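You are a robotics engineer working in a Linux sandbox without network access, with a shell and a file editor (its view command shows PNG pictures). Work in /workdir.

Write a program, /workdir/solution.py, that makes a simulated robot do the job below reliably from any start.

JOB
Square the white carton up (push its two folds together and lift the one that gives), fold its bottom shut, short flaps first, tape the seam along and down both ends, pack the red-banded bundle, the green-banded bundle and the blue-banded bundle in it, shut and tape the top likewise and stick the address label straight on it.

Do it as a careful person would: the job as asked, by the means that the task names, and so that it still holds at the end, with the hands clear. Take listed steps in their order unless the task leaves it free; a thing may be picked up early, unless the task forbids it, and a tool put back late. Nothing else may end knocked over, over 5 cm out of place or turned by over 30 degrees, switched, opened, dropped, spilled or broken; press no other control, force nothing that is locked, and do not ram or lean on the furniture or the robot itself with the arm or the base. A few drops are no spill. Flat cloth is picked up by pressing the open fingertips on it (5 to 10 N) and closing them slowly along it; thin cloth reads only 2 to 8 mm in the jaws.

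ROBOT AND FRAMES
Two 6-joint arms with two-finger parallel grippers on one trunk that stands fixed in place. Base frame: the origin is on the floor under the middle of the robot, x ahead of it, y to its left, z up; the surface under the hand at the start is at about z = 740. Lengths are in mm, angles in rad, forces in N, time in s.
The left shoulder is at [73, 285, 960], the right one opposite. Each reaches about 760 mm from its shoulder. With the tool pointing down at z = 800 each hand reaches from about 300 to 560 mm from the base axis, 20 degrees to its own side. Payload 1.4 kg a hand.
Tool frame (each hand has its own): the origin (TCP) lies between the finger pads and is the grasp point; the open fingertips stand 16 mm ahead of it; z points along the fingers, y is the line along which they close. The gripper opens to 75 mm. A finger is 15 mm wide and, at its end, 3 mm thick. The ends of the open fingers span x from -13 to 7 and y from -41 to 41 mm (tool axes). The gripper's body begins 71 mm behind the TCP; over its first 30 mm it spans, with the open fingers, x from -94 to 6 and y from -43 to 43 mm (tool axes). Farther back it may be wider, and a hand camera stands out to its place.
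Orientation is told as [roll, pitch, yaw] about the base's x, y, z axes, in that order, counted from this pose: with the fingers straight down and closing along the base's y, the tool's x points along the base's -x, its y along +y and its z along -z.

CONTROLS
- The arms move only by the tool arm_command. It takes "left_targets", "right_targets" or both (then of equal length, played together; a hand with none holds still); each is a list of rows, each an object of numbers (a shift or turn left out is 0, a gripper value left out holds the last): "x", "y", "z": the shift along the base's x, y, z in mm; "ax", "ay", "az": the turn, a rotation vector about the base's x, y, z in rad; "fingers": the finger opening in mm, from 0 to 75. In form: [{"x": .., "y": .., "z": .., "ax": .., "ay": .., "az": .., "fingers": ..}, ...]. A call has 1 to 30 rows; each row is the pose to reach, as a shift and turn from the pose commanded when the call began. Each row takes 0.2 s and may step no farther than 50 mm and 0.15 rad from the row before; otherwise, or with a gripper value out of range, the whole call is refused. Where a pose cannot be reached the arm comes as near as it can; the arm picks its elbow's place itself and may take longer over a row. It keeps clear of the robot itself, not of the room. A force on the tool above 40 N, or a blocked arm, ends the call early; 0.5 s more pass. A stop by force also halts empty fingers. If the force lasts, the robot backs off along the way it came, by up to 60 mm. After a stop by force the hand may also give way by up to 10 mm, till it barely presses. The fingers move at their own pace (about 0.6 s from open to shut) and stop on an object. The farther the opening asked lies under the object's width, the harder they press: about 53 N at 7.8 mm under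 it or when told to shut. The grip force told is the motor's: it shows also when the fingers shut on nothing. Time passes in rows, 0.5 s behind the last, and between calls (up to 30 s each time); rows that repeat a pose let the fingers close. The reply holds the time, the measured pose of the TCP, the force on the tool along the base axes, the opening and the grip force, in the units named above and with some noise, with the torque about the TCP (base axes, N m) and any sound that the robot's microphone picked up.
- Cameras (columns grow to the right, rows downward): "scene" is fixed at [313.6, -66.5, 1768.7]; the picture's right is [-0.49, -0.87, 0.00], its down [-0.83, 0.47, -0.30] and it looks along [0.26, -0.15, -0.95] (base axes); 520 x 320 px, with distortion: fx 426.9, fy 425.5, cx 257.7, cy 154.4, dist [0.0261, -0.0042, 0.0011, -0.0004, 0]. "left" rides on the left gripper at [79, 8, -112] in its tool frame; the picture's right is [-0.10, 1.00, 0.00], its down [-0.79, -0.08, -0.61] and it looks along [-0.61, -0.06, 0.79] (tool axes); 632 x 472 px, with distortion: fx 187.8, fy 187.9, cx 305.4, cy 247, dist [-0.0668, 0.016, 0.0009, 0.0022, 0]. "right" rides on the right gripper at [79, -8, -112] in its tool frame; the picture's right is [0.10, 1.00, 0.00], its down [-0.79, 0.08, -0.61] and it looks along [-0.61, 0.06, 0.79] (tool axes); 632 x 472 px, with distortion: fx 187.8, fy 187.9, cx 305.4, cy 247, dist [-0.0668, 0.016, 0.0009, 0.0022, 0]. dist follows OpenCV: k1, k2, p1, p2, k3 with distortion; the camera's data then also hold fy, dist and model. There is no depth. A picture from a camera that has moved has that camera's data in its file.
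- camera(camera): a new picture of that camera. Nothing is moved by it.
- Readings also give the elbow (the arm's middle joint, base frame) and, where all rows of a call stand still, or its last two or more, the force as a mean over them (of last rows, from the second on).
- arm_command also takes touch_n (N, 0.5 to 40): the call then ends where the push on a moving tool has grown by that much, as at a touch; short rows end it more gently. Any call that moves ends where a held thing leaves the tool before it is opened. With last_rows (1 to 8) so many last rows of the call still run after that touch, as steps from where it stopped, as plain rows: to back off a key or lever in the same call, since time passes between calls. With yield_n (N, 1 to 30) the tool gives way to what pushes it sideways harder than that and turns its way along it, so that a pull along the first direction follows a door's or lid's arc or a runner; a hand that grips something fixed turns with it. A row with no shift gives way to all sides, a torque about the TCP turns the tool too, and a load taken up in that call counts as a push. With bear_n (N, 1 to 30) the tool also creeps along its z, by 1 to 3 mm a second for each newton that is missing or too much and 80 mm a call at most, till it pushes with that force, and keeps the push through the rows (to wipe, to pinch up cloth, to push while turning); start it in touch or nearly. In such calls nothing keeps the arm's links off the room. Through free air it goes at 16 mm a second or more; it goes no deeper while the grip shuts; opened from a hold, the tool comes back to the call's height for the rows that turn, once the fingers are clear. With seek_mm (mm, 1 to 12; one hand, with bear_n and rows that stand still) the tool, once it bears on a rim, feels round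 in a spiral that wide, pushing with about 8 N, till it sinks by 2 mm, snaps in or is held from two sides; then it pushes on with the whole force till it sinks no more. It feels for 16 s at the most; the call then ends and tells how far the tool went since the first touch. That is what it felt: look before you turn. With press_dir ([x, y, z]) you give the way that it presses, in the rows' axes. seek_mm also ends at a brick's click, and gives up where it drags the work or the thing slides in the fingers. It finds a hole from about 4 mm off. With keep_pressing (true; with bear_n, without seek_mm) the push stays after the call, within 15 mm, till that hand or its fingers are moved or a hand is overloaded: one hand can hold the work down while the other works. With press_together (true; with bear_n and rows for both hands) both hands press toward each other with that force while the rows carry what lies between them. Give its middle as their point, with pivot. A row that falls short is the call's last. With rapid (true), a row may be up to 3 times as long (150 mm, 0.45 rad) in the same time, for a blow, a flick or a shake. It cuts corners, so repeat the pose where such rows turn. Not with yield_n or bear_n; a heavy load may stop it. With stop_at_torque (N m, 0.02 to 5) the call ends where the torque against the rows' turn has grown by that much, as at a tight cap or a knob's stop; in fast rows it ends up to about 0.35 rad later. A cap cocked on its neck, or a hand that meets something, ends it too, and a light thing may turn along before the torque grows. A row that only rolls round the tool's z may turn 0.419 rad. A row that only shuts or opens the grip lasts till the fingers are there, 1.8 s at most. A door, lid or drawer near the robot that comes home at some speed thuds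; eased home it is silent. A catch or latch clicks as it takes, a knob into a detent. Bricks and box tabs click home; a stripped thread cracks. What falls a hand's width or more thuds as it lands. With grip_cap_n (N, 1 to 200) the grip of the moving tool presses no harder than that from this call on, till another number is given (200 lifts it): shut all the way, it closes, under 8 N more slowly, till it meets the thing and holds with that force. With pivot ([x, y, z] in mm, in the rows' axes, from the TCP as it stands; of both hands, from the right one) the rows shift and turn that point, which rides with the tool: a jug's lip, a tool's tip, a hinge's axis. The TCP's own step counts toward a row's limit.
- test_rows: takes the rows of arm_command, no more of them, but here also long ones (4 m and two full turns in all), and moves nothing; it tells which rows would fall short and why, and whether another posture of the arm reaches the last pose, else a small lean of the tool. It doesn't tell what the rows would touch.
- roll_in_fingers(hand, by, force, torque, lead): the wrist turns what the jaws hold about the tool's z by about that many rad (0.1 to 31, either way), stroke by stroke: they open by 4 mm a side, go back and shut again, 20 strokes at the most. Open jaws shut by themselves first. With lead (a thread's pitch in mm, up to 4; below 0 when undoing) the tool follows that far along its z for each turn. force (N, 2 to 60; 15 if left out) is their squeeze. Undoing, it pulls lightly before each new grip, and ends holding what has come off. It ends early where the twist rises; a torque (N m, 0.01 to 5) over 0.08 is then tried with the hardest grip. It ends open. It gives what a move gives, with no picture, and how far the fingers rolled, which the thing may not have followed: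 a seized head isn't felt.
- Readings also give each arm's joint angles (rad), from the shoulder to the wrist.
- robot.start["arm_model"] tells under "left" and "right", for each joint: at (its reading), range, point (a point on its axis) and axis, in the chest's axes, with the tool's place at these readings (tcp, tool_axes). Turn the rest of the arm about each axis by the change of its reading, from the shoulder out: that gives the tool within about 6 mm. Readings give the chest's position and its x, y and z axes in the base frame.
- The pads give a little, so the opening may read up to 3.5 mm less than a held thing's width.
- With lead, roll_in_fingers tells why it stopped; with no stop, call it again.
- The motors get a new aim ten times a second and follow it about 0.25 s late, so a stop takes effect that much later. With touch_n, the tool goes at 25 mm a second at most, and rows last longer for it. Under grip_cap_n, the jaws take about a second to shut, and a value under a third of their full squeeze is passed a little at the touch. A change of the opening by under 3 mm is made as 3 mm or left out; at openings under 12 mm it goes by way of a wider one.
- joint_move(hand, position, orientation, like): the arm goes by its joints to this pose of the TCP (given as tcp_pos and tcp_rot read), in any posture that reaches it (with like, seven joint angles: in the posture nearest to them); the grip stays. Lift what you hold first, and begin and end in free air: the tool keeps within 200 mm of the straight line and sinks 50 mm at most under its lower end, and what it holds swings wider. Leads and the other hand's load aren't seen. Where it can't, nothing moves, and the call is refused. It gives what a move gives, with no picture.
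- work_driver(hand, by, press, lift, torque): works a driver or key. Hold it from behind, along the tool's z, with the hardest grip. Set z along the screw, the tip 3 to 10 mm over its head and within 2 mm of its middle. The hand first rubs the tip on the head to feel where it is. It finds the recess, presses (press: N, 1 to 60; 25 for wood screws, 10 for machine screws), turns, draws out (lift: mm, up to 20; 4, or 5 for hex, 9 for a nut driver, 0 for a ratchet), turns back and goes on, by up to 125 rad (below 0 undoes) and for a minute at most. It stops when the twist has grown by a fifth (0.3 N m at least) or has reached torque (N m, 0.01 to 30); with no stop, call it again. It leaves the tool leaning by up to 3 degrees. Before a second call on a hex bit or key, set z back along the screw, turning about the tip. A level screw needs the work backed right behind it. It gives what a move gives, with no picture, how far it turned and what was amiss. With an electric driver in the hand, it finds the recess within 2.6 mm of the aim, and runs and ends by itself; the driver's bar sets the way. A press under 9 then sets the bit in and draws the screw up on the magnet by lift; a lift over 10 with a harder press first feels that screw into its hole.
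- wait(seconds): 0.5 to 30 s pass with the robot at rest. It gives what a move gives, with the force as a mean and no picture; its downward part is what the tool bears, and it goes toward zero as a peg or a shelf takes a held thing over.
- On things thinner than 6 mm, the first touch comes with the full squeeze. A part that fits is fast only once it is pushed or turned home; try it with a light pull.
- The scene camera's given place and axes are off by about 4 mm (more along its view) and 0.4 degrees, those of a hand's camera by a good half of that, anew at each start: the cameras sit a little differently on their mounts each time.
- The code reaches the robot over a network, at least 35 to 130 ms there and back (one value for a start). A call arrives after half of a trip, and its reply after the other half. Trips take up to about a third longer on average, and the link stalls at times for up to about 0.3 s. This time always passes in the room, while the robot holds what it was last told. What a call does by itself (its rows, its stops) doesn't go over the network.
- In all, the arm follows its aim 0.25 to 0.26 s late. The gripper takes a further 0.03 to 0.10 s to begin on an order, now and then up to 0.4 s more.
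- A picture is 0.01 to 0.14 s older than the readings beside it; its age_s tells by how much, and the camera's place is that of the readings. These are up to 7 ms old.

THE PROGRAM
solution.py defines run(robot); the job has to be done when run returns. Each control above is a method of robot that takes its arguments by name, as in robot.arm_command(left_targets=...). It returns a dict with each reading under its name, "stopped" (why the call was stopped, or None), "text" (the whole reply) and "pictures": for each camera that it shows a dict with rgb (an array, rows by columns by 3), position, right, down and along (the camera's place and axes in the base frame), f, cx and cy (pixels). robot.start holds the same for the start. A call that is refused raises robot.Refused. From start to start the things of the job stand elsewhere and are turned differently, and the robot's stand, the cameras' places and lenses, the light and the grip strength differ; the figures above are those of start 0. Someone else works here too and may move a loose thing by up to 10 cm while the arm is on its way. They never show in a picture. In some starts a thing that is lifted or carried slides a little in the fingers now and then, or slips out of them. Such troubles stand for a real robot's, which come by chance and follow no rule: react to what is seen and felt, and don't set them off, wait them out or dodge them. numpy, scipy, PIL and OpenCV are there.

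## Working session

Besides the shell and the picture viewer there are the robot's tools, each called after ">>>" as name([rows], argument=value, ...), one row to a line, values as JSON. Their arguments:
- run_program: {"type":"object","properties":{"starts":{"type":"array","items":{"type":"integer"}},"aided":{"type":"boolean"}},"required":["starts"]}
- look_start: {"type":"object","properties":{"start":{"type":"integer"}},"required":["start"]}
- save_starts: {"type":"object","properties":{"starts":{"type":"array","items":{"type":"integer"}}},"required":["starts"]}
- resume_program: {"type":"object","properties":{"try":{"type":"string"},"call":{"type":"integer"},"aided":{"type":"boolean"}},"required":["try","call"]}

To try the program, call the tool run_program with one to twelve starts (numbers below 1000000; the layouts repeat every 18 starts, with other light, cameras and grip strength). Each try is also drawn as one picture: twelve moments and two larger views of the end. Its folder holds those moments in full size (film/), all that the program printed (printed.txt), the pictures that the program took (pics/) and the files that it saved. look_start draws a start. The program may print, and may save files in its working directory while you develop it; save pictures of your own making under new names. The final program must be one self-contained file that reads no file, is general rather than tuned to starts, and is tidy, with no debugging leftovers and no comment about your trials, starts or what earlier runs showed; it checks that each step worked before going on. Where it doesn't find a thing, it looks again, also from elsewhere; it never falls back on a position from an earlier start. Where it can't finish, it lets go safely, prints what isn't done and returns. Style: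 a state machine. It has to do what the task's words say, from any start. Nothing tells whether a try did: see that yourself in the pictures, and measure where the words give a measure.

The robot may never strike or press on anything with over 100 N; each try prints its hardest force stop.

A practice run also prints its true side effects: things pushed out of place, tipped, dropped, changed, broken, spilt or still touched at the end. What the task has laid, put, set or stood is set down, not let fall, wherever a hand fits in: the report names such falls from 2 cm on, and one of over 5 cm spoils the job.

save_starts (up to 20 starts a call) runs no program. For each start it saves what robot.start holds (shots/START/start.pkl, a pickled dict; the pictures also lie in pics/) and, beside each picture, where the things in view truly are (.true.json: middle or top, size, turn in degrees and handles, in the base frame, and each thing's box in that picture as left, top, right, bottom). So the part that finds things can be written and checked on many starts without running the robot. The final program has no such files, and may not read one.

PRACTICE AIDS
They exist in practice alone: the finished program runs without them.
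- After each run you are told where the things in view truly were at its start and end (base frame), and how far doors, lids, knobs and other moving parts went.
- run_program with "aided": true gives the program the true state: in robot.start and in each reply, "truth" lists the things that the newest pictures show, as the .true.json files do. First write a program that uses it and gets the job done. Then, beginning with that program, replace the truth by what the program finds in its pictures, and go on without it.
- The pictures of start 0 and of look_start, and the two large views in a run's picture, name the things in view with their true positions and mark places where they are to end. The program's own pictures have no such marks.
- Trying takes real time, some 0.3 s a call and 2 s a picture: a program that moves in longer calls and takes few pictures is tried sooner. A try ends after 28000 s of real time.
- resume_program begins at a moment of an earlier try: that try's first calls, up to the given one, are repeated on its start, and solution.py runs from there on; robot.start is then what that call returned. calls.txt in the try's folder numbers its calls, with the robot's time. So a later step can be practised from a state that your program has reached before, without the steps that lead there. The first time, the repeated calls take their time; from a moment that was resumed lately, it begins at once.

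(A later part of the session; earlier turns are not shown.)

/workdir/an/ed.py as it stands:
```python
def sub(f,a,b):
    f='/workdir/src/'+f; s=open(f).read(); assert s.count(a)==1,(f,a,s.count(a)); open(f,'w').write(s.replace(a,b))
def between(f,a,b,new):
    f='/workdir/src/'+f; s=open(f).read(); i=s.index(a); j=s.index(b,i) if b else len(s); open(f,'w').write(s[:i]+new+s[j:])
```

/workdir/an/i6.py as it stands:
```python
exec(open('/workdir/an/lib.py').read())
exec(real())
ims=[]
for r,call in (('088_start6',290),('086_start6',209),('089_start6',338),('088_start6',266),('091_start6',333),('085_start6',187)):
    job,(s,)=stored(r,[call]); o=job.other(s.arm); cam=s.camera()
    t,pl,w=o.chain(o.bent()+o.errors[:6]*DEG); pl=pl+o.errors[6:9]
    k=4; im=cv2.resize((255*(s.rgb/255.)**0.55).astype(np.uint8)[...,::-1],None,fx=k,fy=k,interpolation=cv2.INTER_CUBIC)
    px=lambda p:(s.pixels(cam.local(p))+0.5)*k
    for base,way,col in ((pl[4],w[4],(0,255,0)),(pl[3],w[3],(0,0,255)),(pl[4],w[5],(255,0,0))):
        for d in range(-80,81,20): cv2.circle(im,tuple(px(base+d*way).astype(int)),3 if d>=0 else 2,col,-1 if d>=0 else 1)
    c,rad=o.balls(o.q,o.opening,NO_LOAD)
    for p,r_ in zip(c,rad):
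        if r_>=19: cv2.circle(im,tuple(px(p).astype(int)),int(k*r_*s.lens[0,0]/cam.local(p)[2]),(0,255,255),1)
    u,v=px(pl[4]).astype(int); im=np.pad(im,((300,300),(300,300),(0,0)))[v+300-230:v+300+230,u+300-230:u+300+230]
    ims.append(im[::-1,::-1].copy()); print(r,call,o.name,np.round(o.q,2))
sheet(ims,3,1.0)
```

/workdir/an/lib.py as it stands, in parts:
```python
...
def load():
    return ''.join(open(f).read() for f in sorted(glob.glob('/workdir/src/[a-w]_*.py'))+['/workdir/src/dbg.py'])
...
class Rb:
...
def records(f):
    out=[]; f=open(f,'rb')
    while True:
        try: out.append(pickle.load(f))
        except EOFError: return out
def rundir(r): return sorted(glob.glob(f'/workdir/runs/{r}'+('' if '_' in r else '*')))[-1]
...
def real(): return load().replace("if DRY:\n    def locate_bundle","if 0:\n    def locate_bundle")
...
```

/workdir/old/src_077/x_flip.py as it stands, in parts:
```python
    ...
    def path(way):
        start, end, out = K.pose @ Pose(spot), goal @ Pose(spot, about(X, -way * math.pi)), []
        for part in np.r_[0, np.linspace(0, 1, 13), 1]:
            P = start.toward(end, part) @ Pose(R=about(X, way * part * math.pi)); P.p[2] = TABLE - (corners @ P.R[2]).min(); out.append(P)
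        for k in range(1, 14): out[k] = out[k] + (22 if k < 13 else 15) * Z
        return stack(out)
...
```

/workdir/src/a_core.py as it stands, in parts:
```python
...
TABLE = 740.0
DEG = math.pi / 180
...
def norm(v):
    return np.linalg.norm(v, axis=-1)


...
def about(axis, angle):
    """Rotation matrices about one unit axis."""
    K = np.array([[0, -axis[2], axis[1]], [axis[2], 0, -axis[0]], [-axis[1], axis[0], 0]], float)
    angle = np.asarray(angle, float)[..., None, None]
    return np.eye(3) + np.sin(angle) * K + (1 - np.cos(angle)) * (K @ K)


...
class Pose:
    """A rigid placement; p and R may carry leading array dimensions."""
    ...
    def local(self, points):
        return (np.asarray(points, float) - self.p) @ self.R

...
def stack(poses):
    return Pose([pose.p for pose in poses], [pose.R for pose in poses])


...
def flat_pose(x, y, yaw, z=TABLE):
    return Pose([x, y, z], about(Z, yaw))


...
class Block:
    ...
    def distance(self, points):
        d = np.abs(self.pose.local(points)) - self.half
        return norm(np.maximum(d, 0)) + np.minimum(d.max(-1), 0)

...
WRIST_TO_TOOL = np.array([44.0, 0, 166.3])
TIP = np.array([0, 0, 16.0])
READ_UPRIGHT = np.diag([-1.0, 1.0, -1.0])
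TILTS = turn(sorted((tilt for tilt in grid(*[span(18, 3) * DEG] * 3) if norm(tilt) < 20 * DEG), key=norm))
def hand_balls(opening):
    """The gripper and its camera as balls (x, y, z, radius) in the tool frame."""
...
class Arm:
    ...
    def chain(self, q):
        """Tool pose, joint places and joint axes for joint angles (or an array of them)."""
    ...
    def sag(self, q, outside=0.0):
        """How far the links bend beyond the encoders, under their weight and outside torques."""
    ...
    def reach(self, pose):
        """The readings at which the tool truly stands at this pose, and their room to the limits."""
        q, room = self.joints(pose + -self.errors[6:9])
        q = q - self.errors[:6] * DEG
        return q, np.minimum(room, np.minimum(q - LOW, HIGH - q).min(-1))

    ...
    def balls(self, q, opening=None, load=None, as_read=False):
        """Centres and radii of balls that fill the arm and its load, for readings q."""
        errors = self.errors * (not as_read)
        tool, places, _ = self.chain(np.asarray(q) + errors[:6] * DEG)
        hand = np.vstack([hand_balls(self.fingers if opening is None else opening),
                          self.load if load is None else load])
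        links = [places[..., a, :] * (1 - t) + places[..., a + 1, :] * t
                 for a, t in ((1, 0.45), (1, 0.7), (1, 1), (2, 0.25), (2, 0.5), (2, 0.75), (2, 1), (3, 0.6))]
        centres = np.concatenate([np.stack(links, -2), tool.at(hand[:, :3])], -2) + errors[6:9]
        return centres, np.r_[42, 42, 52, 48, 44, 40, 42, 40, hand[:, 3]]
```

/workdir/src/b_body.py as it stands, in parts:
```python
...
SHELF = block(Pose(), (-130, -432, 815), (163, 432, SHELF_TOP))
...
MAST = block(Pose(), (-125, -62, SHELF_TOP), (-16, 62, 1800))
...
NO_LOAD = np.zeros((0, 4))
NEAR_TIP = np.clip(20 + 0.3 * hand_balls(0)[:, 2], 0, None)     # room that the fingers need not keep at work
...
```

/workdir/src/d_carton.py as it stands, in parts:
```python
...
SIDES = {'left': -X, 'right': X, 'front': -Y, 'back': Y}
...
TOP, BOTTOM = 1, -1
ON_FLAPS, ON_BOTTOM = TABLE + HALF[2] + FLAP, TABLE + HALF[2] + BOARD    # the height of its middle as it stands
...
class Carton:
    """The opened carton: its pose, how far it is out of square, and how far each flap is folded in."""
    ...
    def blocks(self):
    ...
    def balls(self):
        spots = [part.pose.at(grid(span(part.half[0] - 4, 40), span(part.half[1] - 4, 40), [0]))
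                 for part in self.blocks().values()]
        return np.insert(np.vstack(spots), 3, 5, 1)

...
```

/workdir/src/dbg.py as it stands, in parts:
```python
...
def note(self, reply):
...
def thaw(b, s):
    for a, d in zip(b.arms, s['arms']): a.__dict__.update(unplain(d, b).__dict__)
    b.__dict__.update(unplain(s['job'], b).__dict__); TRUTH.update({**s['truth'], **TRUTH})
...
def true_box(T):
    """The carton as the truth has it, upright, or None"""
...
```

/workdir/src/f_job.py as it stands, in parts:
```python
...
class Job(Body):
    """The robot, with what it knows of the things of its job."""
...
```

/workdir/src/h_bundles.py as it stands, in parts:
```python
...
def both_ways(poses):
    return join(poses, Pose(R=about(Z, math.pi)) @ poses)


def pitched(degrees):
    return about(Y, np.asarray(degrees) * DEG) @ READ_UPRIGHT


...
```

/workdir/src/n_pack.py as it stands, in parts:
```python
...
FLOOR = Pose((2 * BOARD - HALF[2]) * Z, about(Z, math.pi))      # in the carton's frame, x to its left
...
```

View /workdir/v/a.png

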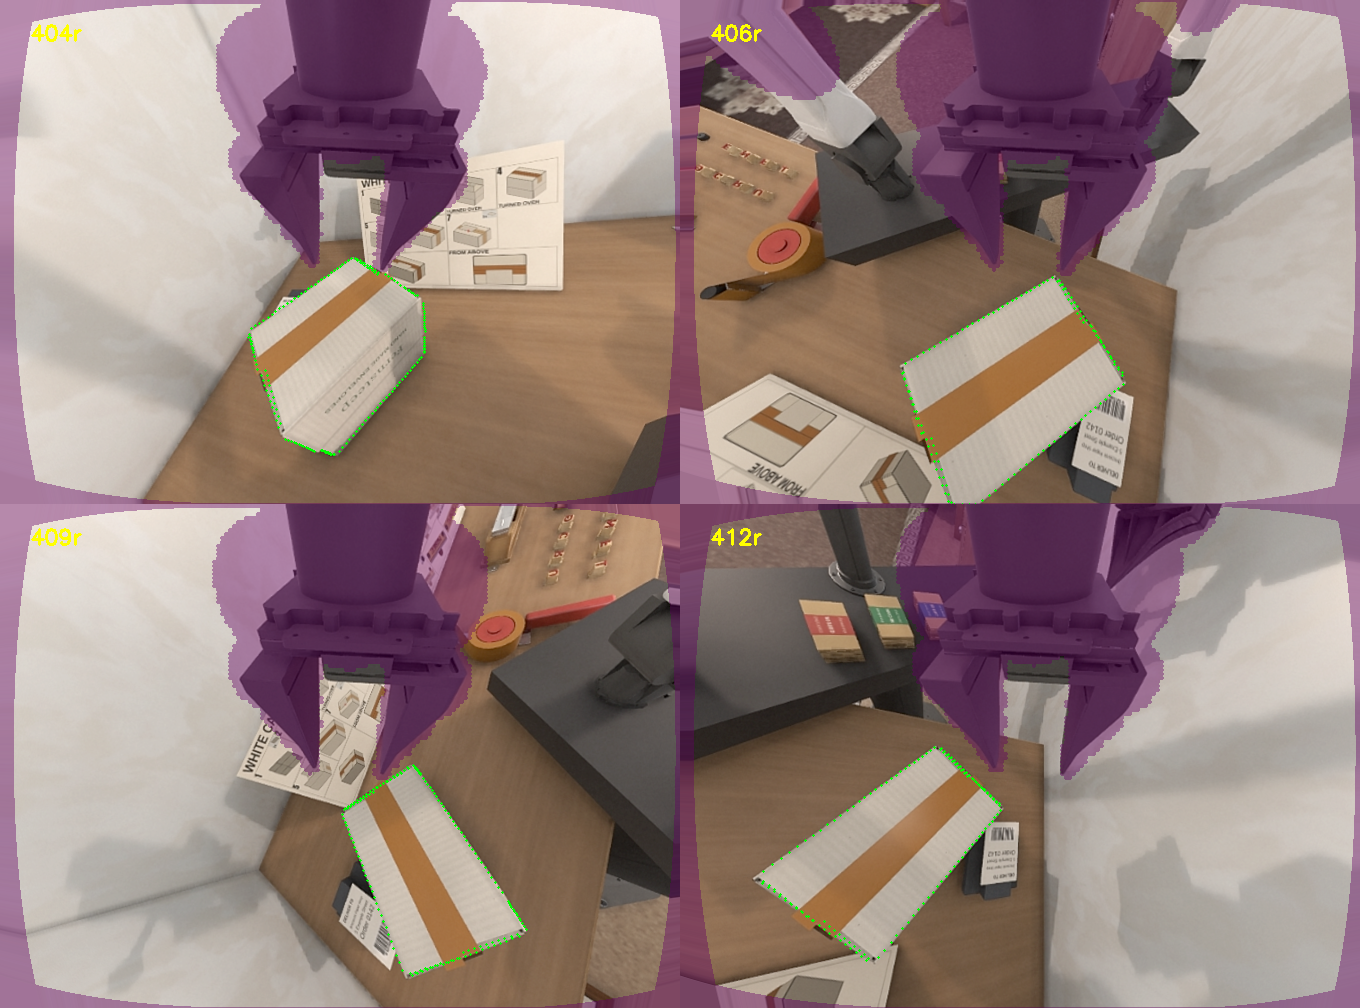

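```bash
cd /workdir && sed -i 's/if r_>=19:/if r_>=19 and cam.local(p)[2]>60:/' an/i6.py && python3 an/i6.py
```

```text
088_start6 290 right [-0.38  0.14  2.02  1.04  1.05  1.23]
086_start6 209 left [1.05 0.41 1.34 0.72 2.14 0.62]
089_start6 338 right [-0.23  0.56  1.46  1.25  1.04  1.09]
088_start6 266 right [-0.04  0.35  1.97  0.66  0.81  1.69]
091_start6 333 left [ 0.71  0.64  1.86 -0.74  1.06  1.49]
085_start6 187 left [ 0.46  0.97  1.8  -1.22  0.24  0.52]
```

View /workdir/v/a.png

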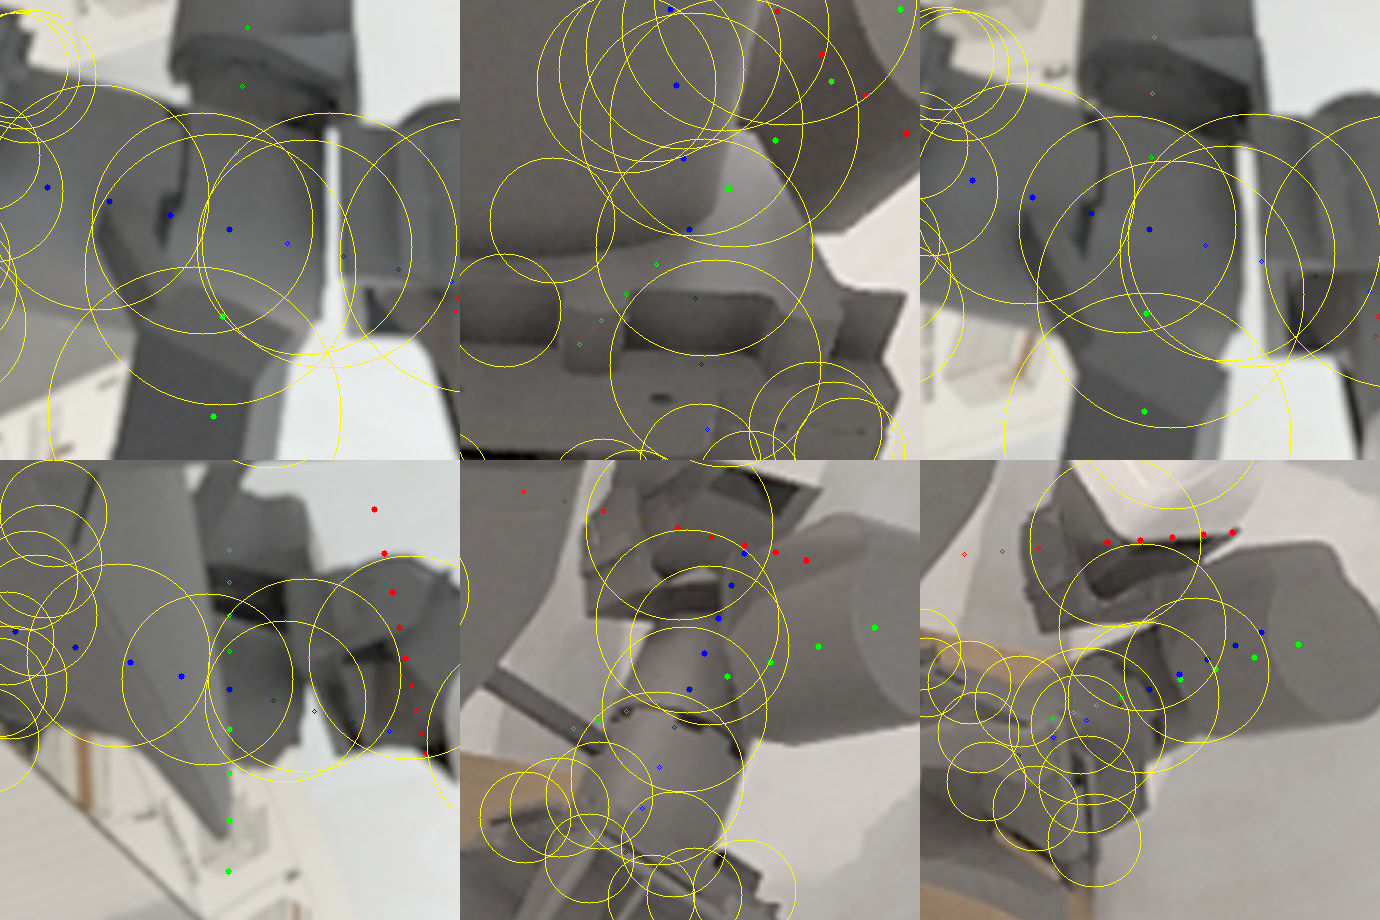

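```bash
cd /workdir && grep -n "\[\.\.\., *[0-9]*:\|radii\[\|\.balls(" src/[a-w]_*.py | grep -v "carton\b.*balls()\|own.balls()" | cut -c1-170; cat > an/i7.py <<'E'
exec(open('/workdir/an/lib.py').read())
exec(real())
for r,ks in (('089_start6',(59,66)),('090_start6',(9,22)),('091_start6',(86,)),('096_start6',(13,17,30)),('097_start6',(21,23,27,29,31)),('099_start6',(11,28,29,72))):
    d=rundir(r); L=records(d+'/log.pkl'); S=records(d+'/state.pkl'); base=S[0][0]
    recs=records(d+'/shots.pkl')
    for k in ks:
        job=Job(Rb(1)); fz=[x for x in recs if x[0]<=base+k]
        thaw(job, fz[-1][3] if fz else pickle.loads(S[0][2])); job.note(L[k]); arm=job.right
        T={t['name']:t for t in L[k].get('truth') or []}; K=true_box(T)
        t,pl,w=arm.chain(arm.q+arm.sag(arm.q)+arm.errors[:6]*DEG); way=arm.side*w[4]; c=pl[4]+arm.errors[6:9]+np.array([50,72])[:,None]*way
        th=dict(job.things); th['shelf']=SHELF
        if K: th.update(K.blocks())
        d_={n:(b.distance(c)-33).min() for n,b in th.items()}; d_['table']=c[:,2].min()-33-TABLE
        oc,orad=job.left.balls(job.left.q); d_['left']=(norm(c[:,None]-oc)-33-orad).min()
        hc,hr=arm.balls(arm.q,arm.opening); d_['own hand']=(norm(c[:,None]-hc[8:])-33-hr[8:])[:,hr[8:]<30].min()
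        print(r,k,base+k,np.round(c[1]),sorted((round(v),n) for n,v in d_.items())[:3])
E
python3 an/i7.py
```

```text
src/a_core.py:127:    return Pose(pose.p + change[..., :3] * [1, 1, 0], about(Z, change[..., 2] * DEG) @ pose.R)
src/a_core.py:227:        R1, R2, R3 = (R0 @ about(Y, q[..., 1:k].sum(-1)) for k in (2, 3, 4))
src/a_core.py:246:        out = 20 + UPPER_ARM * np.sin(upper) + FOREARM * np.sin(fore) + 74 * np.sin(q[..., 1:4].sum(-1))
src/b_body.py:171:        centres, radii = arm.balls(q, opening, load, as_read=True)
src/b_body.py:172:        least = (SHELF.distance(centres[..., 3:, :]) - radii[3:] + 7 * (radii[3:] < 8)).min(-1)
src/b_body.py:174:            least = np.minimum(least, (part.distance(centres[..., 7:, :]) - radii[7:]).min(-1) - 4)
src/b_body.py:175:        own = norm(centres[..., 8:, None, :] - centres[..., None, :5, :]) - radii[8:, None] - (70, 70, 52, 28, 24)
src/b_body.py:176:        shoulder = norm(centres[..., 8:, :] - arm.base) - radii[8:] - 75
src/b_body.py:181:        centres, radii = arm.balls(q, opening, load)
src/b_body.py:183:            radii[8:8 + len(NEAR_TIP)] -= NEAR_TIP
src/b_body.py:191:            least = np.minimum(least, apart((centres, radii), other.balls(places)))
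src/c_see.py:71:            centres, radii = arm.balls(arm.q, arm.opening)
src/c_see.py:75:            covered |= (rays @ centres[far].T > np.sqrt(apart[far] ** 2 - radii[far] ** 2)).any(-1)
src/c_see.py:84:        depth = np.maximum(local[..., 2:], 1e-3)
src/c_see.py:85:        return local[..., :2] / depth * np.diag(self.lens)[:2] + self.lens[:2, 2]
src/f_job.py:35:        least = np.minimum((self.table.local(points)[..., :2] + [0, overhang]).min(-1), SHELF.distance(points))
src/f_job.py:64:        seen = (np.abs(local[..., :2]) < [1.45, 1.15] * local[..., 2:]).all(-1)
src/f_job.py:66:            centres, radii = one.balls(one.reach(poses)[0] if one is arm else one.q)
src/l_gun.py:29:    room = (np.maximum(norm(centres[..., :2]) - 56, centres[..., 2] - 28) - balls[:, 3]).min(-1)    # to the roll
src/l_tape.py:92:                      apart(left.balls(q + strain, 0), right.balls(sent, load=NO_LOAD)) + 4)
LEAN 1 right  up to 9 N forearm 
089_start6 59 310 [ 577. -269. 1015.] [(-10, 'carton back flap 1'), (28, 'own hand'), (67, 'carton back wall')]
LEAN 1 right  up to 6 N forearm 
089_start6 66 317 [ 576. -269. 1015.] [(-10, 'carton back flap 1'), (28, 'own hand'), (67, 'carton back wall')]
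LEAN 1 right  up to 7 N forearm 
090_start6 9 287 [ 559. -248. 1017.] [(-9, 'carton back flap 1'), (27, 'own hand'), (66, 'carton back wall')]
STOP 1 stopped in row 1 (left hand): the arm was blocked (hand on the other arm); the commanded pose is now the measured one
LEAN 1 right  up to 5 N forearm 
090_start6 22 300 [ 562. -248. 1024.] [(-1, 'carton back flap 1'), (27, 'own hand'), (68, 'carton front flap 1')]
SHORT 1 right row 21 (row 21: the arm would meet the robot's body; short by 7.0 mm and 0.017 rad)
LEAN 1 right  up to 14 N forearm 
091_start6 86 364 [200. 124. 980.] [(29, 'own hand'), (66, 'bundle blue'), (76, 'shelf')]Traceback (most recent call last):
  File "/workdir/an/i7.py", line 5, in <module>
    recs=records(d+'/shots.pkl')
  File "<string>", line 10, in records
FileNotFoundError: [Errno 2] No such file or directory: '/workdir/runs/096_start6/shots.pkl'
```

```bash
cd /workdir && sed -i "s#recs=records(d+'/shots.pkl')#recs=records(d+'/shots.pkl') if os.path.exists(d+'/shots.pkl') else []#; s#(('089_start6',(59,66)),('090_start6',(9,22)),#(#" an/i7.py && python3 an/i7.py | grep -v "^LEAN\|^S[HT]"
```

```text
091_start6 86 364 [200. 124. 980.] [(29, 'own hand'), (66, 'bundle blue'), (76, 'shelf')]
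096_start6 13 52 [ 598. -467.  888.] [(23, 'own hand'), (115, 'table'), (225, 'carton back flap 1')]
096_start6 17 56 [ 602. -472.  886.] [(23, 'own hand'), (113, 'table'), (229, 'carton back flap 1')]
096_start6 30 69 [ 609. -482.  889.] [(22, 'own hand'), (116, 'table'), (239, 'carton back flap 1')]
097_start6 21 379 [226. 150. 959.] [(28, 'own hand'), (70, 'shelf'), (82, 'bundle blue')]
097_start6 23 381 [226. 151. 959.] [(28, 'own hand'), (70, 'shelf'), (71, 'left')]
097_start6 27 385 [232. 143. 954.] [(29, 'own hand'), (70, 'shelf'), (82, 'bundle blue')]
097_start6 29 387 [234. 139. 954.] [(29, 'own hand'), (71, 'shelf'), (82, 'bundle blue')]
097_start6 31 389 [230. 135. 955.] [(30, 'own hand'), (69, 'shelf'), (78, 'bundle blue')]
099_start6 11 413 [ 468. -554.  906.] [(-17, 'leaflet'), (27, 'own hand'), (133, 'table')]
099_start6 28 430 [ 435. -528.  832.] [(-19, 'leaflet'), (28, 'own hand'), (59, 'table')]
099_start6 29 431 [ 431. -562.  822.] [(-42, 'leaflet'), (28, 'own hand'), (49, 'table')]
099_start6 72 474 [ 507. -254.  939.] [(-8, 'carton back flap 1'), (23, 'carton right flap 1'), (27, 'own hand')]
```

```bash
cd /workdir && cat > an/i8.py <<'E'
exec(open('/workdir/an/lib.py').read())
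exec(real())
for r,ks in (('091_start6',(85,86,)),('097_start6',(17,18,19,20,21,22,23,24,27,29,31,32,33,34))):
    d=rundir(r); L=records(d+'/log.pkl'); S=records(d+'/state.pkl'); base=S[0][0]
    recs=records(d+'/shots.pkl')
    for k in ks:
        job=Job(Rb(1)); fz=[x for x in recs if x[0]<=base+k]
        thaw(job, fz[-1][3] if fz else pickle.loads(S[0][2])); job.note(L[k]); arm=job.right
        T={t['name']:t for t in L[k].get('truth') or []}; K=true_box(T)
        c,rad=arm.balls(arm.q,arm.opening)
        th=dict(job.things); th['shelf']=SHELF; th['mast']=MAST
        if K: th.update(K.blocks())
        d_={n:(b.distance(c[:8])-rad[:8]) for n,b in th.items()}
        oc,orad=job.left.balls(job.left.q); d_['left']=(norm(c[:8,None]-oc)-rad[:8,None]-orad).min(1)
        g=(norm(c[:8,None]-c[8:])-rad[:8,None]-rad[8:]); n=len(hand_balls(0))
        d_['camera']=g[:,n-2:n].min(1); d_['load']=g[:,n:].min(1) if g.shape[1]>n else g[:,0]+999
        print(r[:3],base+k,'*' if 'leant' in L[k]['text'] else ' ',np.round(arm.q,2),sorted((round(v.min()),n,int(v.argmin())) for n,v in d_.items())[:4])
E
python3 an/i8.py | grep -v "^LEAN\|^S[HT]"
```

```text
091 363   [ 1.16  0.47  2.03 -0.9   2.41 -1.22] [(53, 'camera', 6), (112, 'mast', 3), (117, 'bundle green', 6), (126, 'bundle blue', 6)]
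091 364 * [ 1.24  0.95  1.82 -1.26  2.52 -1.71] [(13, 'shelf', 6), (14, 'bundle blue', 6), (32, 'bundle green', 6), (43, 'camera', 6)]
097 375   [ 1.15  0.56  1.92 -0.92  2.52 -1.26] [(45, 'camera', 6), (113, 'mast', 2), (118, 'bundle green', 6), (122, 'bundle blue', 6)]
097 376   [ 1.21  1.06  1.65 -1.14  2.61 -1.72] [(12, 'shelf', 6), (26, 'bundle blue', 6), (37, 'camera', 6), (47, 'bundle green', 5)]
097 377   [ 1.2   1.07  1.64 -1.13  2.58 -1.73] [(13, 'shelf', 6), (28, 'bundle blue', 6), (39, 'camera', 6), (48, 'bundle green', 5)]
097 378   [ 1.2   1.07  1.64 -1.13  2.59 -1.73] [(11, 'shelf', 6), (26, 'bundle blue', 6), (38, 'camera', 6), (47, 'bundle green', 5)]
097 379 * [ 1.2   1.07  1.64 -1.14  2.59 -1.73] [(11, 'shelf', 6), (26, 'bundle blue', 6), (38, 'camera', 6), (47, 'bundle green', 5)]
097 380   [ 1.2   1.07  1.64 -1.14  2.59 -1.73] [(11, 'shelf', 6), (26, 'bundle blue', 6), (38, 'camera', 6), (47, 'bundle green', 5)]
097 381 * [ 1.2   1.07  1.64 -1.13  2.59 -1.73] [(11, 'shelf', 6), (26, 'bundle blue', 6), (38, 'camera', 6), (47, 'bundle green', 5)]
097 382   [ 1.2   1.07  1.64 -1.14  2.59 -1.73] [(11, 'shelf', 6), (26, 'bundle blue', 6), (38, 'camera', 6), (47, 'bundle green', 5)]
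097 385 * [ 1.19  1.07  1.68 -1.15  2.59 -1.72] [(12, 'shelf', 6), (33, 'bundle blue', 6), (38, 'camera', 6), (45, 'bundle green', 5)]
097 387 * [ 1.18  1.06  1.7  -1.16  2.59 -1.71] [(13, 'shelf', 6), (34, 'bundle blue', 6), (38, 'camera', 6), (45, 'bundle green', 5)]
097 389 * [ 1.18  1.06  1.71 -1.2   2.57 -1.56] [(9, 'shelf', 6), (32, 'bundle blue', 6), (40, 'camera', 6), (42, 'bundle green', 5)]
097 390   [ 1.18  1.06  1.71 -1.2   2.57 -1.56] [(9, 'shelf', 6), (32, 'bundle blue', 6), (40, 'camera', 6), (42, 'bundle green', 5)]
097 391   [ 1.18  1.06  1.71 -1.2   2.57 -1.56] [(9, 'shelf', 6), (32, 'bundle blue', 6), (40, 'camera', 6), (42, 'bundle green', 5)]
097 392 * [ 1.15  0.57  1.93 -0.93  2.52 -0.86] [(57, 'camera', 6), (113, 'mast', 2), (114, 'bundle green', 6), (118, 'bundle blue', 6)]
```

```bash
cd /workdir && cat > an/i9.py <<'E'
exec(open('/workdir/an/lib.py').read())
exec(real())
for r,ks in (('091_start6',(86,)),('097_start6',(18,19,21,23,27,29,31))):
    d=rundir(r); L=records(d+'/log.pkl'); S=records(d+'/state.pkl'); base=S[0][0]
    recs=records(d+'/shots.pkl')
    for k in ks:
        job=Job(Rb(1)); fz=[x for x in recs if x[0]<=base+k]
        thaw(job, fz[-1][3] if fz else pickle.loads(S[0][2])); job.note(L[k]); arm=job.right
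        a=arm.chain(arm.q)[1]; b=arm.chain(arm.q+arm.sag(arm.q)+arm.errors[:6]*DEG)[1]+arm.errors[6:9]
        T={t['name']:t for t in L[k].get('truth') or []}
        print(base+k,'*' if 'leant' in L[k]['text'] else ' ','read',np.round(a[2]),np.round(a[3]),np.round(a[4]),'est',np.round(b[3]), L[k]['right_elbow'], arm.force)
print(arm.errors)
E
python3 an/i9.py | grep -v "^LEAN\|^S[HT]"; ls runs/097_start6/film; grep -n "^3[789][0-9]" runs/097_start6/calls.txt | cut -c1-60 | sed -n 8,24p
```

```text
364 * read [ 137.  -78. 1113.] [184.  58. 905.] [208. 128. 909.] est [178.  58. 904.] [137.0, -78.0, 1113.2] [-0.8 -2.8 -0.5]
376   read [ 150.  -66. 1089.] [206.  80. 891.] [232. 150. 891.] est [200.  81. 889.] [150.0, -66.0, 1089.1] [-0.8 -3.2 -2.3]
377   read [ 151.  -66. 1087.] [208.  80. 890.] [235. 149. 889.] est [202.  81. 888.] [151.0, -66.0, 1087.0] [ 0.7  3.  -4. ]
379 * read [ 150.  -65. 1087.] [206.  81. 889.] [233. 150. 889.] est [200.  81. 887.] [150.0, -64.8, 1086.9] [-0.1 -0.5 -1.4]
381 * read [ 150.  -65. 1087.] [206.  81. 889.] [233. 150. 889.] est [200.  81. 887.] [150.0, -64.8, 1086.9] [-0.7 -1.7 -1.4]
385 * read [ 154.  -67. 1087.] [211.  72. 885.] [239. 141. 883.] est [205.  73. 883.] [154.1, -67.0, 1086.9] [ 0.7  6.4 -4.6]
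387 * read [ 155.  -69. 1090.] [212.  68. 886.] [240. 136. 884.] est [205.  69. 884.] [154.9, -69.0, 1089.9] [ 0.3  8.8 -2.2]
389 * read [ 154.  -69. 1090.] [209.  66. 884.] [237. 134. 884.] est [203.  66. 882.] [154.0, -69.1, 1090.1] [ 1.4  0.3 -2.8]
[ 0.48 -0.51  0.44 -1.71  1.73  0.33 -2.15  1.58  1.92 -0.84  2.77 -0.8   0.11 -0.03 -0.01]
00_642s.png
01_642s.png
02_678s.png
03_678s.png
04_678s.png
05_716s.png
06_716s.png
07_756s.png
08_756s.png
09_756s.png
10_766s.png
11_766s.png
377:377 693.0 s arm_command
378:378 693.9 s arm_command
379:379 694.7 s arm_command
380:380 699.0 s arm_command
381:381 699.9 s arm_command
382:382 700.7 s arm_command
383:383 701.6 s arm_command
384:384 705.2 s arm_command
385:385 706.5 s arm_command
386:386 708.3 s arm_command
387:387 709.8 s arm_command
388:388 711.2 s arm_command
389:389 713.0 s arm_command
390:390 715.7 s arm_command
391:391 718.8 s arm_command
392:392 725.5 s arm_command
393:393 727.1 s arm_command
```

```bash
cd /workdir && cat > /tmp/e.py <<'E'
import sys; sys.path.insert(0,'/workdir/an')
from ed import *
sub('a_core.py','''        tool, places, _ = self.chain(np.asarray(q) + errors[:6] * DEG)''','''        tool, places, ways = self.chain(np.asarray(q) + errors[:6] * DEG)''')
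sub('a_core.py','''                 for a, t in ((1, 0.45), (1, 0.7), (1, 1), (2, 0.25), (2, 0.5), (2, 0.75), (2, 1), (3, 0.6))]
''','''                 for a, t in ((1, 0.45), (1, 0.7), (1, 1), (2, 0.25), (2, 0.5), (2, 0.75), (3, 0.6))]
        links += [places[..., a, :] + self.side * far * ways[..., a, :] for a, far in ((3, 22), (3, -22), (4, 48), (4, 70))]
''')
sub('a_core.py','''np.r_[42, 42, 52, 48, 44, 40, 42, 40, hand[:, 3]]''','''np.r_[LINK_RADII, hand[:, 3]]''')
sub('a_core.py','''TIP = np.array([0, 0, 16.0])
''','''LINK_RADII = (42, 42, 52, 48, 44, 40, 40, 42, 42, 33, 34)       # balls in the upper arm, the forearm and the wrist
LINKS = len(LINK_RADII)
TIP = np.array([0, 0, 16.0])
''')
sub('b_body.py','''(part.distance(centres[..., 7:, :]) - radii[7:])''','''(part.distance(centres[..., 6:, :]) - radii[6:])''')
sub('b_body.py','''        own = norm(centres[..., 8:, None, :] - centres[..., None, :5, :]) - radii[8:, None] - (70, 70, 52, 28, 24)
        shoulder = norm(centres[..., 8:, :] - arm.base) - radii[8:] - 75
''','''        own = norm(centres[..., LINKS:, None, :] - centres[..., None, :5, :]) - radii[LINKS:, None] - (70, 70, 52, 28, 24)
        shoulder = norm(centres[..., LINKS:, :] - arm.base) - radii[LINKS:] - 75
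''')
sub('b_body.py','radii[8:8 + len(NEAR_TIP)]','radii[LINKS:LINKS + len(NEAR_TIP)]')
E
python3 /tmp/e.py; cat an/g1.py; cat src/f_job.py | sed -n 1,97p
```

```text
exec(open('/workdir/an/c4.py').read())
for n in range(18):
    job=setup3(n); out=f'{n} L{np.round(job.label.p[:2])} '
    for h in (ON_FLAPS,ON_BOTTOM):
        W=work_place(job,h); out+=f' | {np.round(W.p[:2])} {yaw_of(W)/DEG:.0f} {work_scores(job,stack([W]))[0]:.2f}'
    print(out)


# ---------------------------------------------------------------- the robot at its job

class Job(Body):
    """The robot, with what it knows of the things of its job."""

    def __init__(self, robot):
        super().__init__(robot)
        self.table = self.flat = self.carton = self.gun = self.gun_home = self.gun_hold = self.label = None
        self.bundles, self.packed = {}, []

    def note_bundle(self, colour, pose):
        self.bundles[colour], self.things['bundle ' + colour] = pose, bundle_block(pose)

    def note_gun(self, pose):
        self.gun = pose
        self.things |= gun_blocks(pose)

    def note_label(self, pose):
        self.label, self.things['label feeder'] = pose, block(pose, (-60, -33, -75), (60, 85, 3))

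    def note_flat(self, pose):
        self.flat, self.things['carton'] = pose, block(pose, (-185, -127, 0), (185, 127, 12))

    def note_carton(self, carton):
        self.carton = carton
        self.things |= carton.blocks()

    def forget(self, name):
        self.things = {other: thing for other, thing in self.things.items() if not other.startswith(name)}

    def table_room(self, points, ignore, overhang=10):
        """How far sets of points keep from the things on the table and, less strictly, from its edges."""
        least = np.minimum((self.table.local(points)[..., :2] + [0, overhang]).min(-1), SHELF.distance(points))
        for name, thing in self.things.items():
            if not name.startswith(ignore):
                least = np.minimum(least, thing.distance(points))
        return least.min(-1)

    def rest(self, arm):
        """Draws an arm back over its own base."""
        pose = arm.tool([0.25 if arm is self.left else -0.55, -0.25, 1.45, 1.35, math.pi / 2, 0])
        if max(np.multiply(arm.aim.pose.gap(pose), (1, 100))) > 25:
            self.travel(arm, pose)

    def make_way(self, arm, postures):
        """Draws an arm back, clear of some postures that the other is about to take."""
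        q = grid(np.arange(-0.9, 0.31, 0.15), (-0.25, -0.5), (1.45, 1.75), [1.35], [math.pi / 2], [0])
        room = np.minimum(self.clearance(arm, q, other_q=postures), 45)
        self.travel(arm, arm.tool(q[(room - 5 * norm(q - arm.q)).argmax()]))

    def shot(self, arm):
        picture = self.note(self.robot.camera(camera=arm.name))['pictures'][arm.name]
        arm.mount = mount_of(arm, picture)
        return Shot(self, arm, picture)

    def in_view(self, arm, poses, points):
        """The part of some points that a hand's camera would see, for an array of tool poses."""
        cameras = poses @ arm.mount
        eyes = cameras.p[:, None]
        rays, length = unit(points - eyes), norm(points - eyes)
        local = rays @ cameras.R
        seen = (np.abs(local[..., :2]) < [1.45, 1.15] * local[..., 2:]).all(-1)
        for one in self.arms:
            centres, radii = one.balls(one.reach(poses)[0] if one is arm else one.q)
            apart = norm(centres - eyes)[:, None]
            behind = rays @ np.swapaxes(centres - eyes, -1, -2) > np.sqrt(np.abs(apart ** 2 - (radii + 6) ** 2))
            seen &= ~(behind & (apart > radii + 26) & (apart < length[..., None] + radii)).any(-1)
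        for thing in (SHELF, *self.things.values()):
            seen &= ~thing.hides(eyes, points)
        return seen.mean(-1)

    def viewpoints(self, arm, points, distances, slant=0.55, side=Z, count=6000):
        """Free tool poses that look at some points from a range of distances and from one side, up to a cosine.

        Gives them with their fitness and the part of the points in view.
        """
        turns = Rotation.from_quat(self.random.normal(size=(count, 4))).as_matrix()
        sights = (turns @ unit([-0.15, 0, 1] + self.random.normal(0, (0.1, 0.25, 0), (count, 3)))[..., None])[..., 0]
        eyes = points.mean(0) - self.random.uniform(*distances, (count, 1)) * sights
        poses = Pose(eyes - turns @ arm.mount.p, turns)
        poses = poses[(-sights @ side > slant) & (arm.reach(poses)[1] > 0.1)]
        fitness = self.rate(arm, poses)
        if not (fitness > 0.6).any():
            raise Failed(f'the {arm.name} arm finds no place to look from')
        return poses[fitness > 0.6], fitness[fitness > 0.6], self.in_view(arm, poses[fitness > 0.6], points)

    def look_from(self, arm, points, distances=(200, 330), slant=0.6, afresh=False, side=Z):
        """Takes a picture of some points from a good place, near to where the arm is or (afresh) unlike it."""
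        poses, fitness, part = self.viewpoints(arm, points, distances, slant, side)
        effort = np.abs(arm.reach(poses)[0] - arm.q).max(-1)
        self.travel(arm, poses[(part + 0.3 * fitness - (-0.1 if afresh else 0.12) * effort).argmax()])
        return self.shot(arm)

    def nearer_arm(self, point):
        return self.left if point[1] > 0 else self.right
```

```bash
cd /workdir && cat > an/i10.py <<'E'
exec(open('/workdir/an/lib.py').read())
exec(load())
from scipy.optimize import differential_evolution
job=Job(Rb(1)); arm=job.right
own=Carton(Pose(),0,{(s,BOTTOM):math.pi/2 for s in SIDES}); B=[b for n,b in own.blocks().items() if '-1' not in n]
W=stack([flat_pose(x,y,a*DEG,ON_BOTTOM) for x,y,a in ((437,-200,-88),(450,-150,-92),(450,-190,-82),(460,-140,-100),(430,-170,-90))])
def rooms(place,x,y,z,roll,gx,gz,pitch,opening=66):
    P=FLOOR@Pose([(1,-1,1)[place]*x,-y,z],about(X,-roll*DEG))@both_ways(stack([Pose([gx,0,gz],pitched(pitch))]))[int(place!=1)]
    q,room=arm.reach(W@P); c,r=arm.balls(q,opening,NO_LOAD); loc=np.array([W[k].local(c[k]) for k in range(5)])
    d=np.min([b.distance(loc) for b in B],0)-r
    return d[:,:LINKS].min(),d[:,LINKS:].min(),room.min()
if __name__=='__main__':
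    print([np.round(rooms(p,x,10,z,6,12,23,20),2) for p,x,z in ((0,54,3),(1,50,3),(2,30,37))])
    for gz in (23,30):
      for rmax in (8,12,16):
        def f(v):
            y,roll,gx,pitch=v; a=[rooms(p,x,y,z+27*math.sin(roll*DEG),roll,gx,gz,pitch) for p,x,z in ((0,53,0),(1,49,0))]
            return -min(min(u[0],u[1]) for u in a)
        r=differential_evolution(f,[(0,25),(0,rmax),(-10,30),(0,30)],maxiter=14,popsize=8,seed=1,polish=False); y,roll,gx,pitch=r.x
        print(gz,rmax,np.round(r.x,1),round(-r.fun,1),[np.round(rooms(p,x,y,z+27*math.sin(roll*DEG),roll,gx,gz,pitch),2) for p,x,z in ((0,53,0),(1,49,0),(2,30,34))])
E
python3 an/i10.py
```

```text
[array([-21.37,   7.99,   0.03]), array([-27.5 ,   9.5 ,   0.52]), array([2.23, 5.07, 0.09])]
23 8 [ 2.9  5.9 -5.7  0.5] -1.5 [array([ 0.64, -1.48, -0.11]), array([ 0.16, -1.47,  0.61]), array([ 29.98, -12.59,  -0.06])]
23 12 [ 1.2 10.9 -9.7  2.4] -1.4 [array([17.74, -1.43, -0.12]), array([16.74, -1.4 ,  0.61]), array([ 42.52, -10.45,  -0.08])]
23 16 [20.5  9.5 -6.8  1.1] -1.5 [array([ 0.73, -1.46, -0.1 ]), array([ 0.2 , -1.45,  0.6 ]), array([ 32.19, -11.95,  -0.05])]
30 8 [ 9.1  6.3 -9.1  2.1] -1.4 [array([ 3.35, -1.42, -0.1 ]), array([ 2.47, -1.43,  0.61]), array([34.69, -3.69, -0.06])]
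30 12 [10.5  7.2 -8.   1.6] -1.4 [array([ 5.56, -1.43, -0.1 ]), array([ 4.83, -1.44,  0.61]), array([36.65, -4.32, -0.06])]
30 16 [14.2  7.3 -8.8  2. ] -1.4 [array([ 3.86, -1.42, -0.1 ]), array([ 3.03, -1.43,  0.61]), array([35.66, -3.83, -0.05])]
```

```bash
cd /workdir && cat > an/i11.py <<'E'
__name__='x'
exec(open('/workdir/an/i10.py').read())
import itertools
out=[]
for gx,pitch,roll,y,z in itertools.product((20,28,34),(8,12,16,20),(6,10,14),(6,10,14),(8,12)):
    a=np.array([rooms(p,x,y,z,roll,gx,30,pitch) for p,x in ((0,53),(1,49))])
    out.append((round(min(a[:,0].min()+3,a[:,1].min()),1),gx,pitch,roll,y,z,np.round(a.min(0),2)))
for o in sorted(out,key=lambda o:-o[0])[:14]: print(o)
print([o for o in sorted(out,key=lambda o:-o[0]) if o[5]==8][:3])
E
python3 an/i11.py
```

```text
(np.float64(2.6), 34, 8, 6, 6, 12, array([0.52, 2.61, 0.02]))
(np.float64(2.6), 34, 8, 6, 10, 12, array([0.71, 2.61, 0.02]))
(np.float64(2.6), 34, 8, 6, 14, 12, array([0.49, 2.61, 0.03]))
(np.float64(2.5), 34, 8, 10, 6, 12, array([1.71, 2.5 , 0.01]))
(np.float64(2.5), 34, 8, 10, 10, 12, array([1.91, 2.5 , 0.01]))
(np.float64(2.5), 34, 8, 10, 14, 12, array([2.12, 2.5 , 0.02]))
(np.float64(2.5), 34, 8, 14, 10, 12, array([2.28, 2.5 , 0.01]))
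(np.float64(2.5), 34, 8, 14, 14, 12, array([2.51, 2.5 , 0.01]))
(np.float64(1.8), 34, 8, 14, 14, 8, array([-1.17,  2.5 ,  0.01]))
(np.float64(1.6), 34, 8, 14, 10, 8, array([-1.4 ,  2.5 ,  0.01]))
(np.float64(1.5), 34, 8, 10, 14, 8, array([-1.51,  2.5 ,  0.02]))
(np.float64(1.3), 34, 8, 10, 10, 8, array([-1.72,  2.5 ,  0.01]))
(np.float64(1.1), 34, 8, 10, 6, 8, array([-1.94,  2.5 ,  0.01]))
(np.float64(0.4), 34, 8, 14, 6, 8, array([-1.64,  0.41,  0.  ]))
[(np.float64(1.8), 34, 8, 14, 14, 8, array([-1.17,  2.5 ,  0.01])), (np.float64(1.6), 34, 8, 14, 10, 8, array([-1.4 ,  2.5 ,  0.01])), (np.float64(1.5), 34, 8, 10, 14, 8, array([-1.51,  2.5 ,  0.02]))]
```

```bash
cd /workdir && cat > an/i12.py <<'E'
__name__='x'
exec(open('/workdir/an/i10.py').read())
names=[n for n in own.blocks() if '-1' not in n]
def show(place,x,y,z,roll,gx,gz,pitch,opening=66):
    P=FLOOR@Pose([(1,-1,1)[place]*x,-y,z],about(X,-roll*DEG))@both_ways(stack([Pose([gx,0,gz],pitched(pitch))]))[int(place!=1)]
    q,room=arm.reach(W@P); c,r=arm.balls(q,opening,NO_LOAD); loc=np.array([W[k].local(c[k]) for k in range(5)])
    d=np.array([b.distance(loc) for b in B])-r
    print(place,np.round(P.p),np.round(P.R[:,2],2))
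    for sl in (slice(0,LINKS),slice(LINKS,None)):
        dd=d[:,:,sl]; i=np.unravel_index(dd.argmin(),dd.shape); print('   ',round(dd.min(),1),names[i[0]],'W',i[1],'ball',i[2],np.round(loc[i[1],sl][i[2]]),r[sl][i[2]], np.round(dd.min((0,2))))
for p,x in ((0,53),(1,49)):
    show(p,x,10,12,14,34,30,8); show(p,x,10,10,11,28,30,12)
E
python3 an/i12.py
```

```text
0 [-19.   3.  -3.] [-0.14  0.24 -0.96]
    20.5 carton front flap 1 W 1 ball 6 [ 50. -43. 179.] 40.0 [21. 20. 21. 21. 20.]
    2.5 carton left flap 1 W 3 ball 49 [-84. -37. 121.] 24.0 [2. 2. 2. 2. 2.]
0 [-25.   4.  -5.] [-0.21  0.19 -0.96]
    10.5 carton back flap 1 W 2 ball 10 [ 52.  44. 159.] 34.0 [12. 16. 10. 20. 14.]
    5.8 carton left flap 1 W 1 ball 49 [-80. -30. 125.] 24.0 [6. 6. 6. 6. 6.]
1 [15.  3. -3.] [ 0.14  0.24 -0.96]
    2.3 carton left flap 1 W 3 ball 10 [-97.  18. 157.] 34.0 [17.  8. 22.  2. 11.]
    4.4 carton front wall W 1 ball 17 [  2. -57.  40.] 14.0 [4. 4. 4. 4. 4.]
1 [21.  4. -5.] [ 0.21  0.19 -0.96]
    -9.5 carton left flap 1 W 3 ball 10 [-101.   29.  146.] 34.0 [  6.  -3.   9. -10.  -0.]
    8.5 carton front wall W 3 ball 17 [  4. -52.  41.] 14.0 [9. 9. 9. 9. 9.]
```

```bash
cd /workdir && cat > an/i13.py <<'E'
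__name__='x'
exec(open('/workdir/an/i10.py').read())
import itertools
def rooms(x,y,z,roll,gx,gz,pitch,turn_,opening=66):
    P=FLOOR@Pose([x,-y,z],about(X,-roll*DEG))@both_ways(stack([Pose([gx,0,gz],pitched(pitch))]))[turn_]
    q,room=arm.reach(W@P); c,r=arm.balls(q,opening,NO_LOAD); loc=np.array([W[k].local(c[k]) for k in range(5)])
    d=np.min([b.distance(loc) for b in B],0)-r
    return d[:,:LINKS].min(),d[:,LINKS:].min(),room.min()
for x,z in ((53,9),(-50,9),(0,42)):
  for turn_ in (0,1):
    out=[]; s=np.sign(x*(turn_-0.5)) or 1
    for gx,pitch,roll,y in itertools.product((24,30,35) if x else (-20,-10,0,10,20),(-12,-8,-4,0,4,8,12,16,20),(4,8,12),(6,10)):
        a=rooms(x,y,z,roll,gx*s,30,pitch,turn_)
        out.append((round(min(a[0]+2,a[1]),1),gx*s,pitch,roll,y,np.round(a,2)))
    print(x,turn_,*[tuple(float(v) for v in o[:5])+(o[5],) for o in sorted(out,key=lambda o:-o[0]+o[3]/100)[:3]],sep='\n   ')
E
python3 an/i13.py
```

```text
53
   0
   (6.1, -35.0, -8.0, 4.0, 6.0, array([12.86,  6.1 ,  0.72]))
   (6.1, -35.0, -8.0, 4.0, 10.0, array([11.69,  6.1 ,  0.72]))
   (6.1, -35.0, -8.0, 8.0, 6.0, array([22.23,  6.1 ,  0.73]))
53
   1
   (7.5, 24.0, 16.0, 12.0, 10.0, array([7.85, 7.48, 0.03]))
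   (7.5, 30.0, 16.0, 12.0, 10.0, array([7.63, 7.48, 0.05]))
   (7.5, 35.0, 16.0, 12.0, 10.0, array([7.46, 7.48, 0.06]))
-50
   0
   (1.5, 30.0, 8.0, 8.0, 6.0, array([1.37, 1.5 , 0.71]))
   (1.5, 30.0, 8.0, 8.0, 10.0, array([1.61, 1.5 , 0.7 ]))
   (1.5, 30.0, 8.0, 12.0, 6.0, array([1.93, 1.5 , 0.76]))
-50
   1
   (5.2, -35.0, -4.0, 4.0, 6.0, array([7.83, 5.19, 0.02]))
   (5.2, -35.0, -4.0, 4.0, 10.0, array([6.54, 5.19, 0.03]))
   (5.2, -35.0, -4.0, 8.0, 6.0, array([17.31,  5.19,  0.01]))
0
   0
   (13.9, -10.0, 4.0, 4.0, 6.0, array([33.39, 13.85,  0.56]))
   (13.4, -20.0, 8.0, 4.0, 6.0, array([27.27, 13.44,  0.52]))
   (13.0, -20.0, 12.0, 4.0, 6.0, array([18.45, 13.  ,  0.45]))
0
   1
   (13.9, -10.0, 4.0, 4.0, 6.0, array([34.53, 13.85,  0.02]))
   (13.4, -20.0, 8.0, 4.0, 6.0, array([30.37, 13.44,  0.02]))
   (13.0, -20.0, 12.0, 4.0, 6.0, array([25.07, 13.  ,  0.04]))
```

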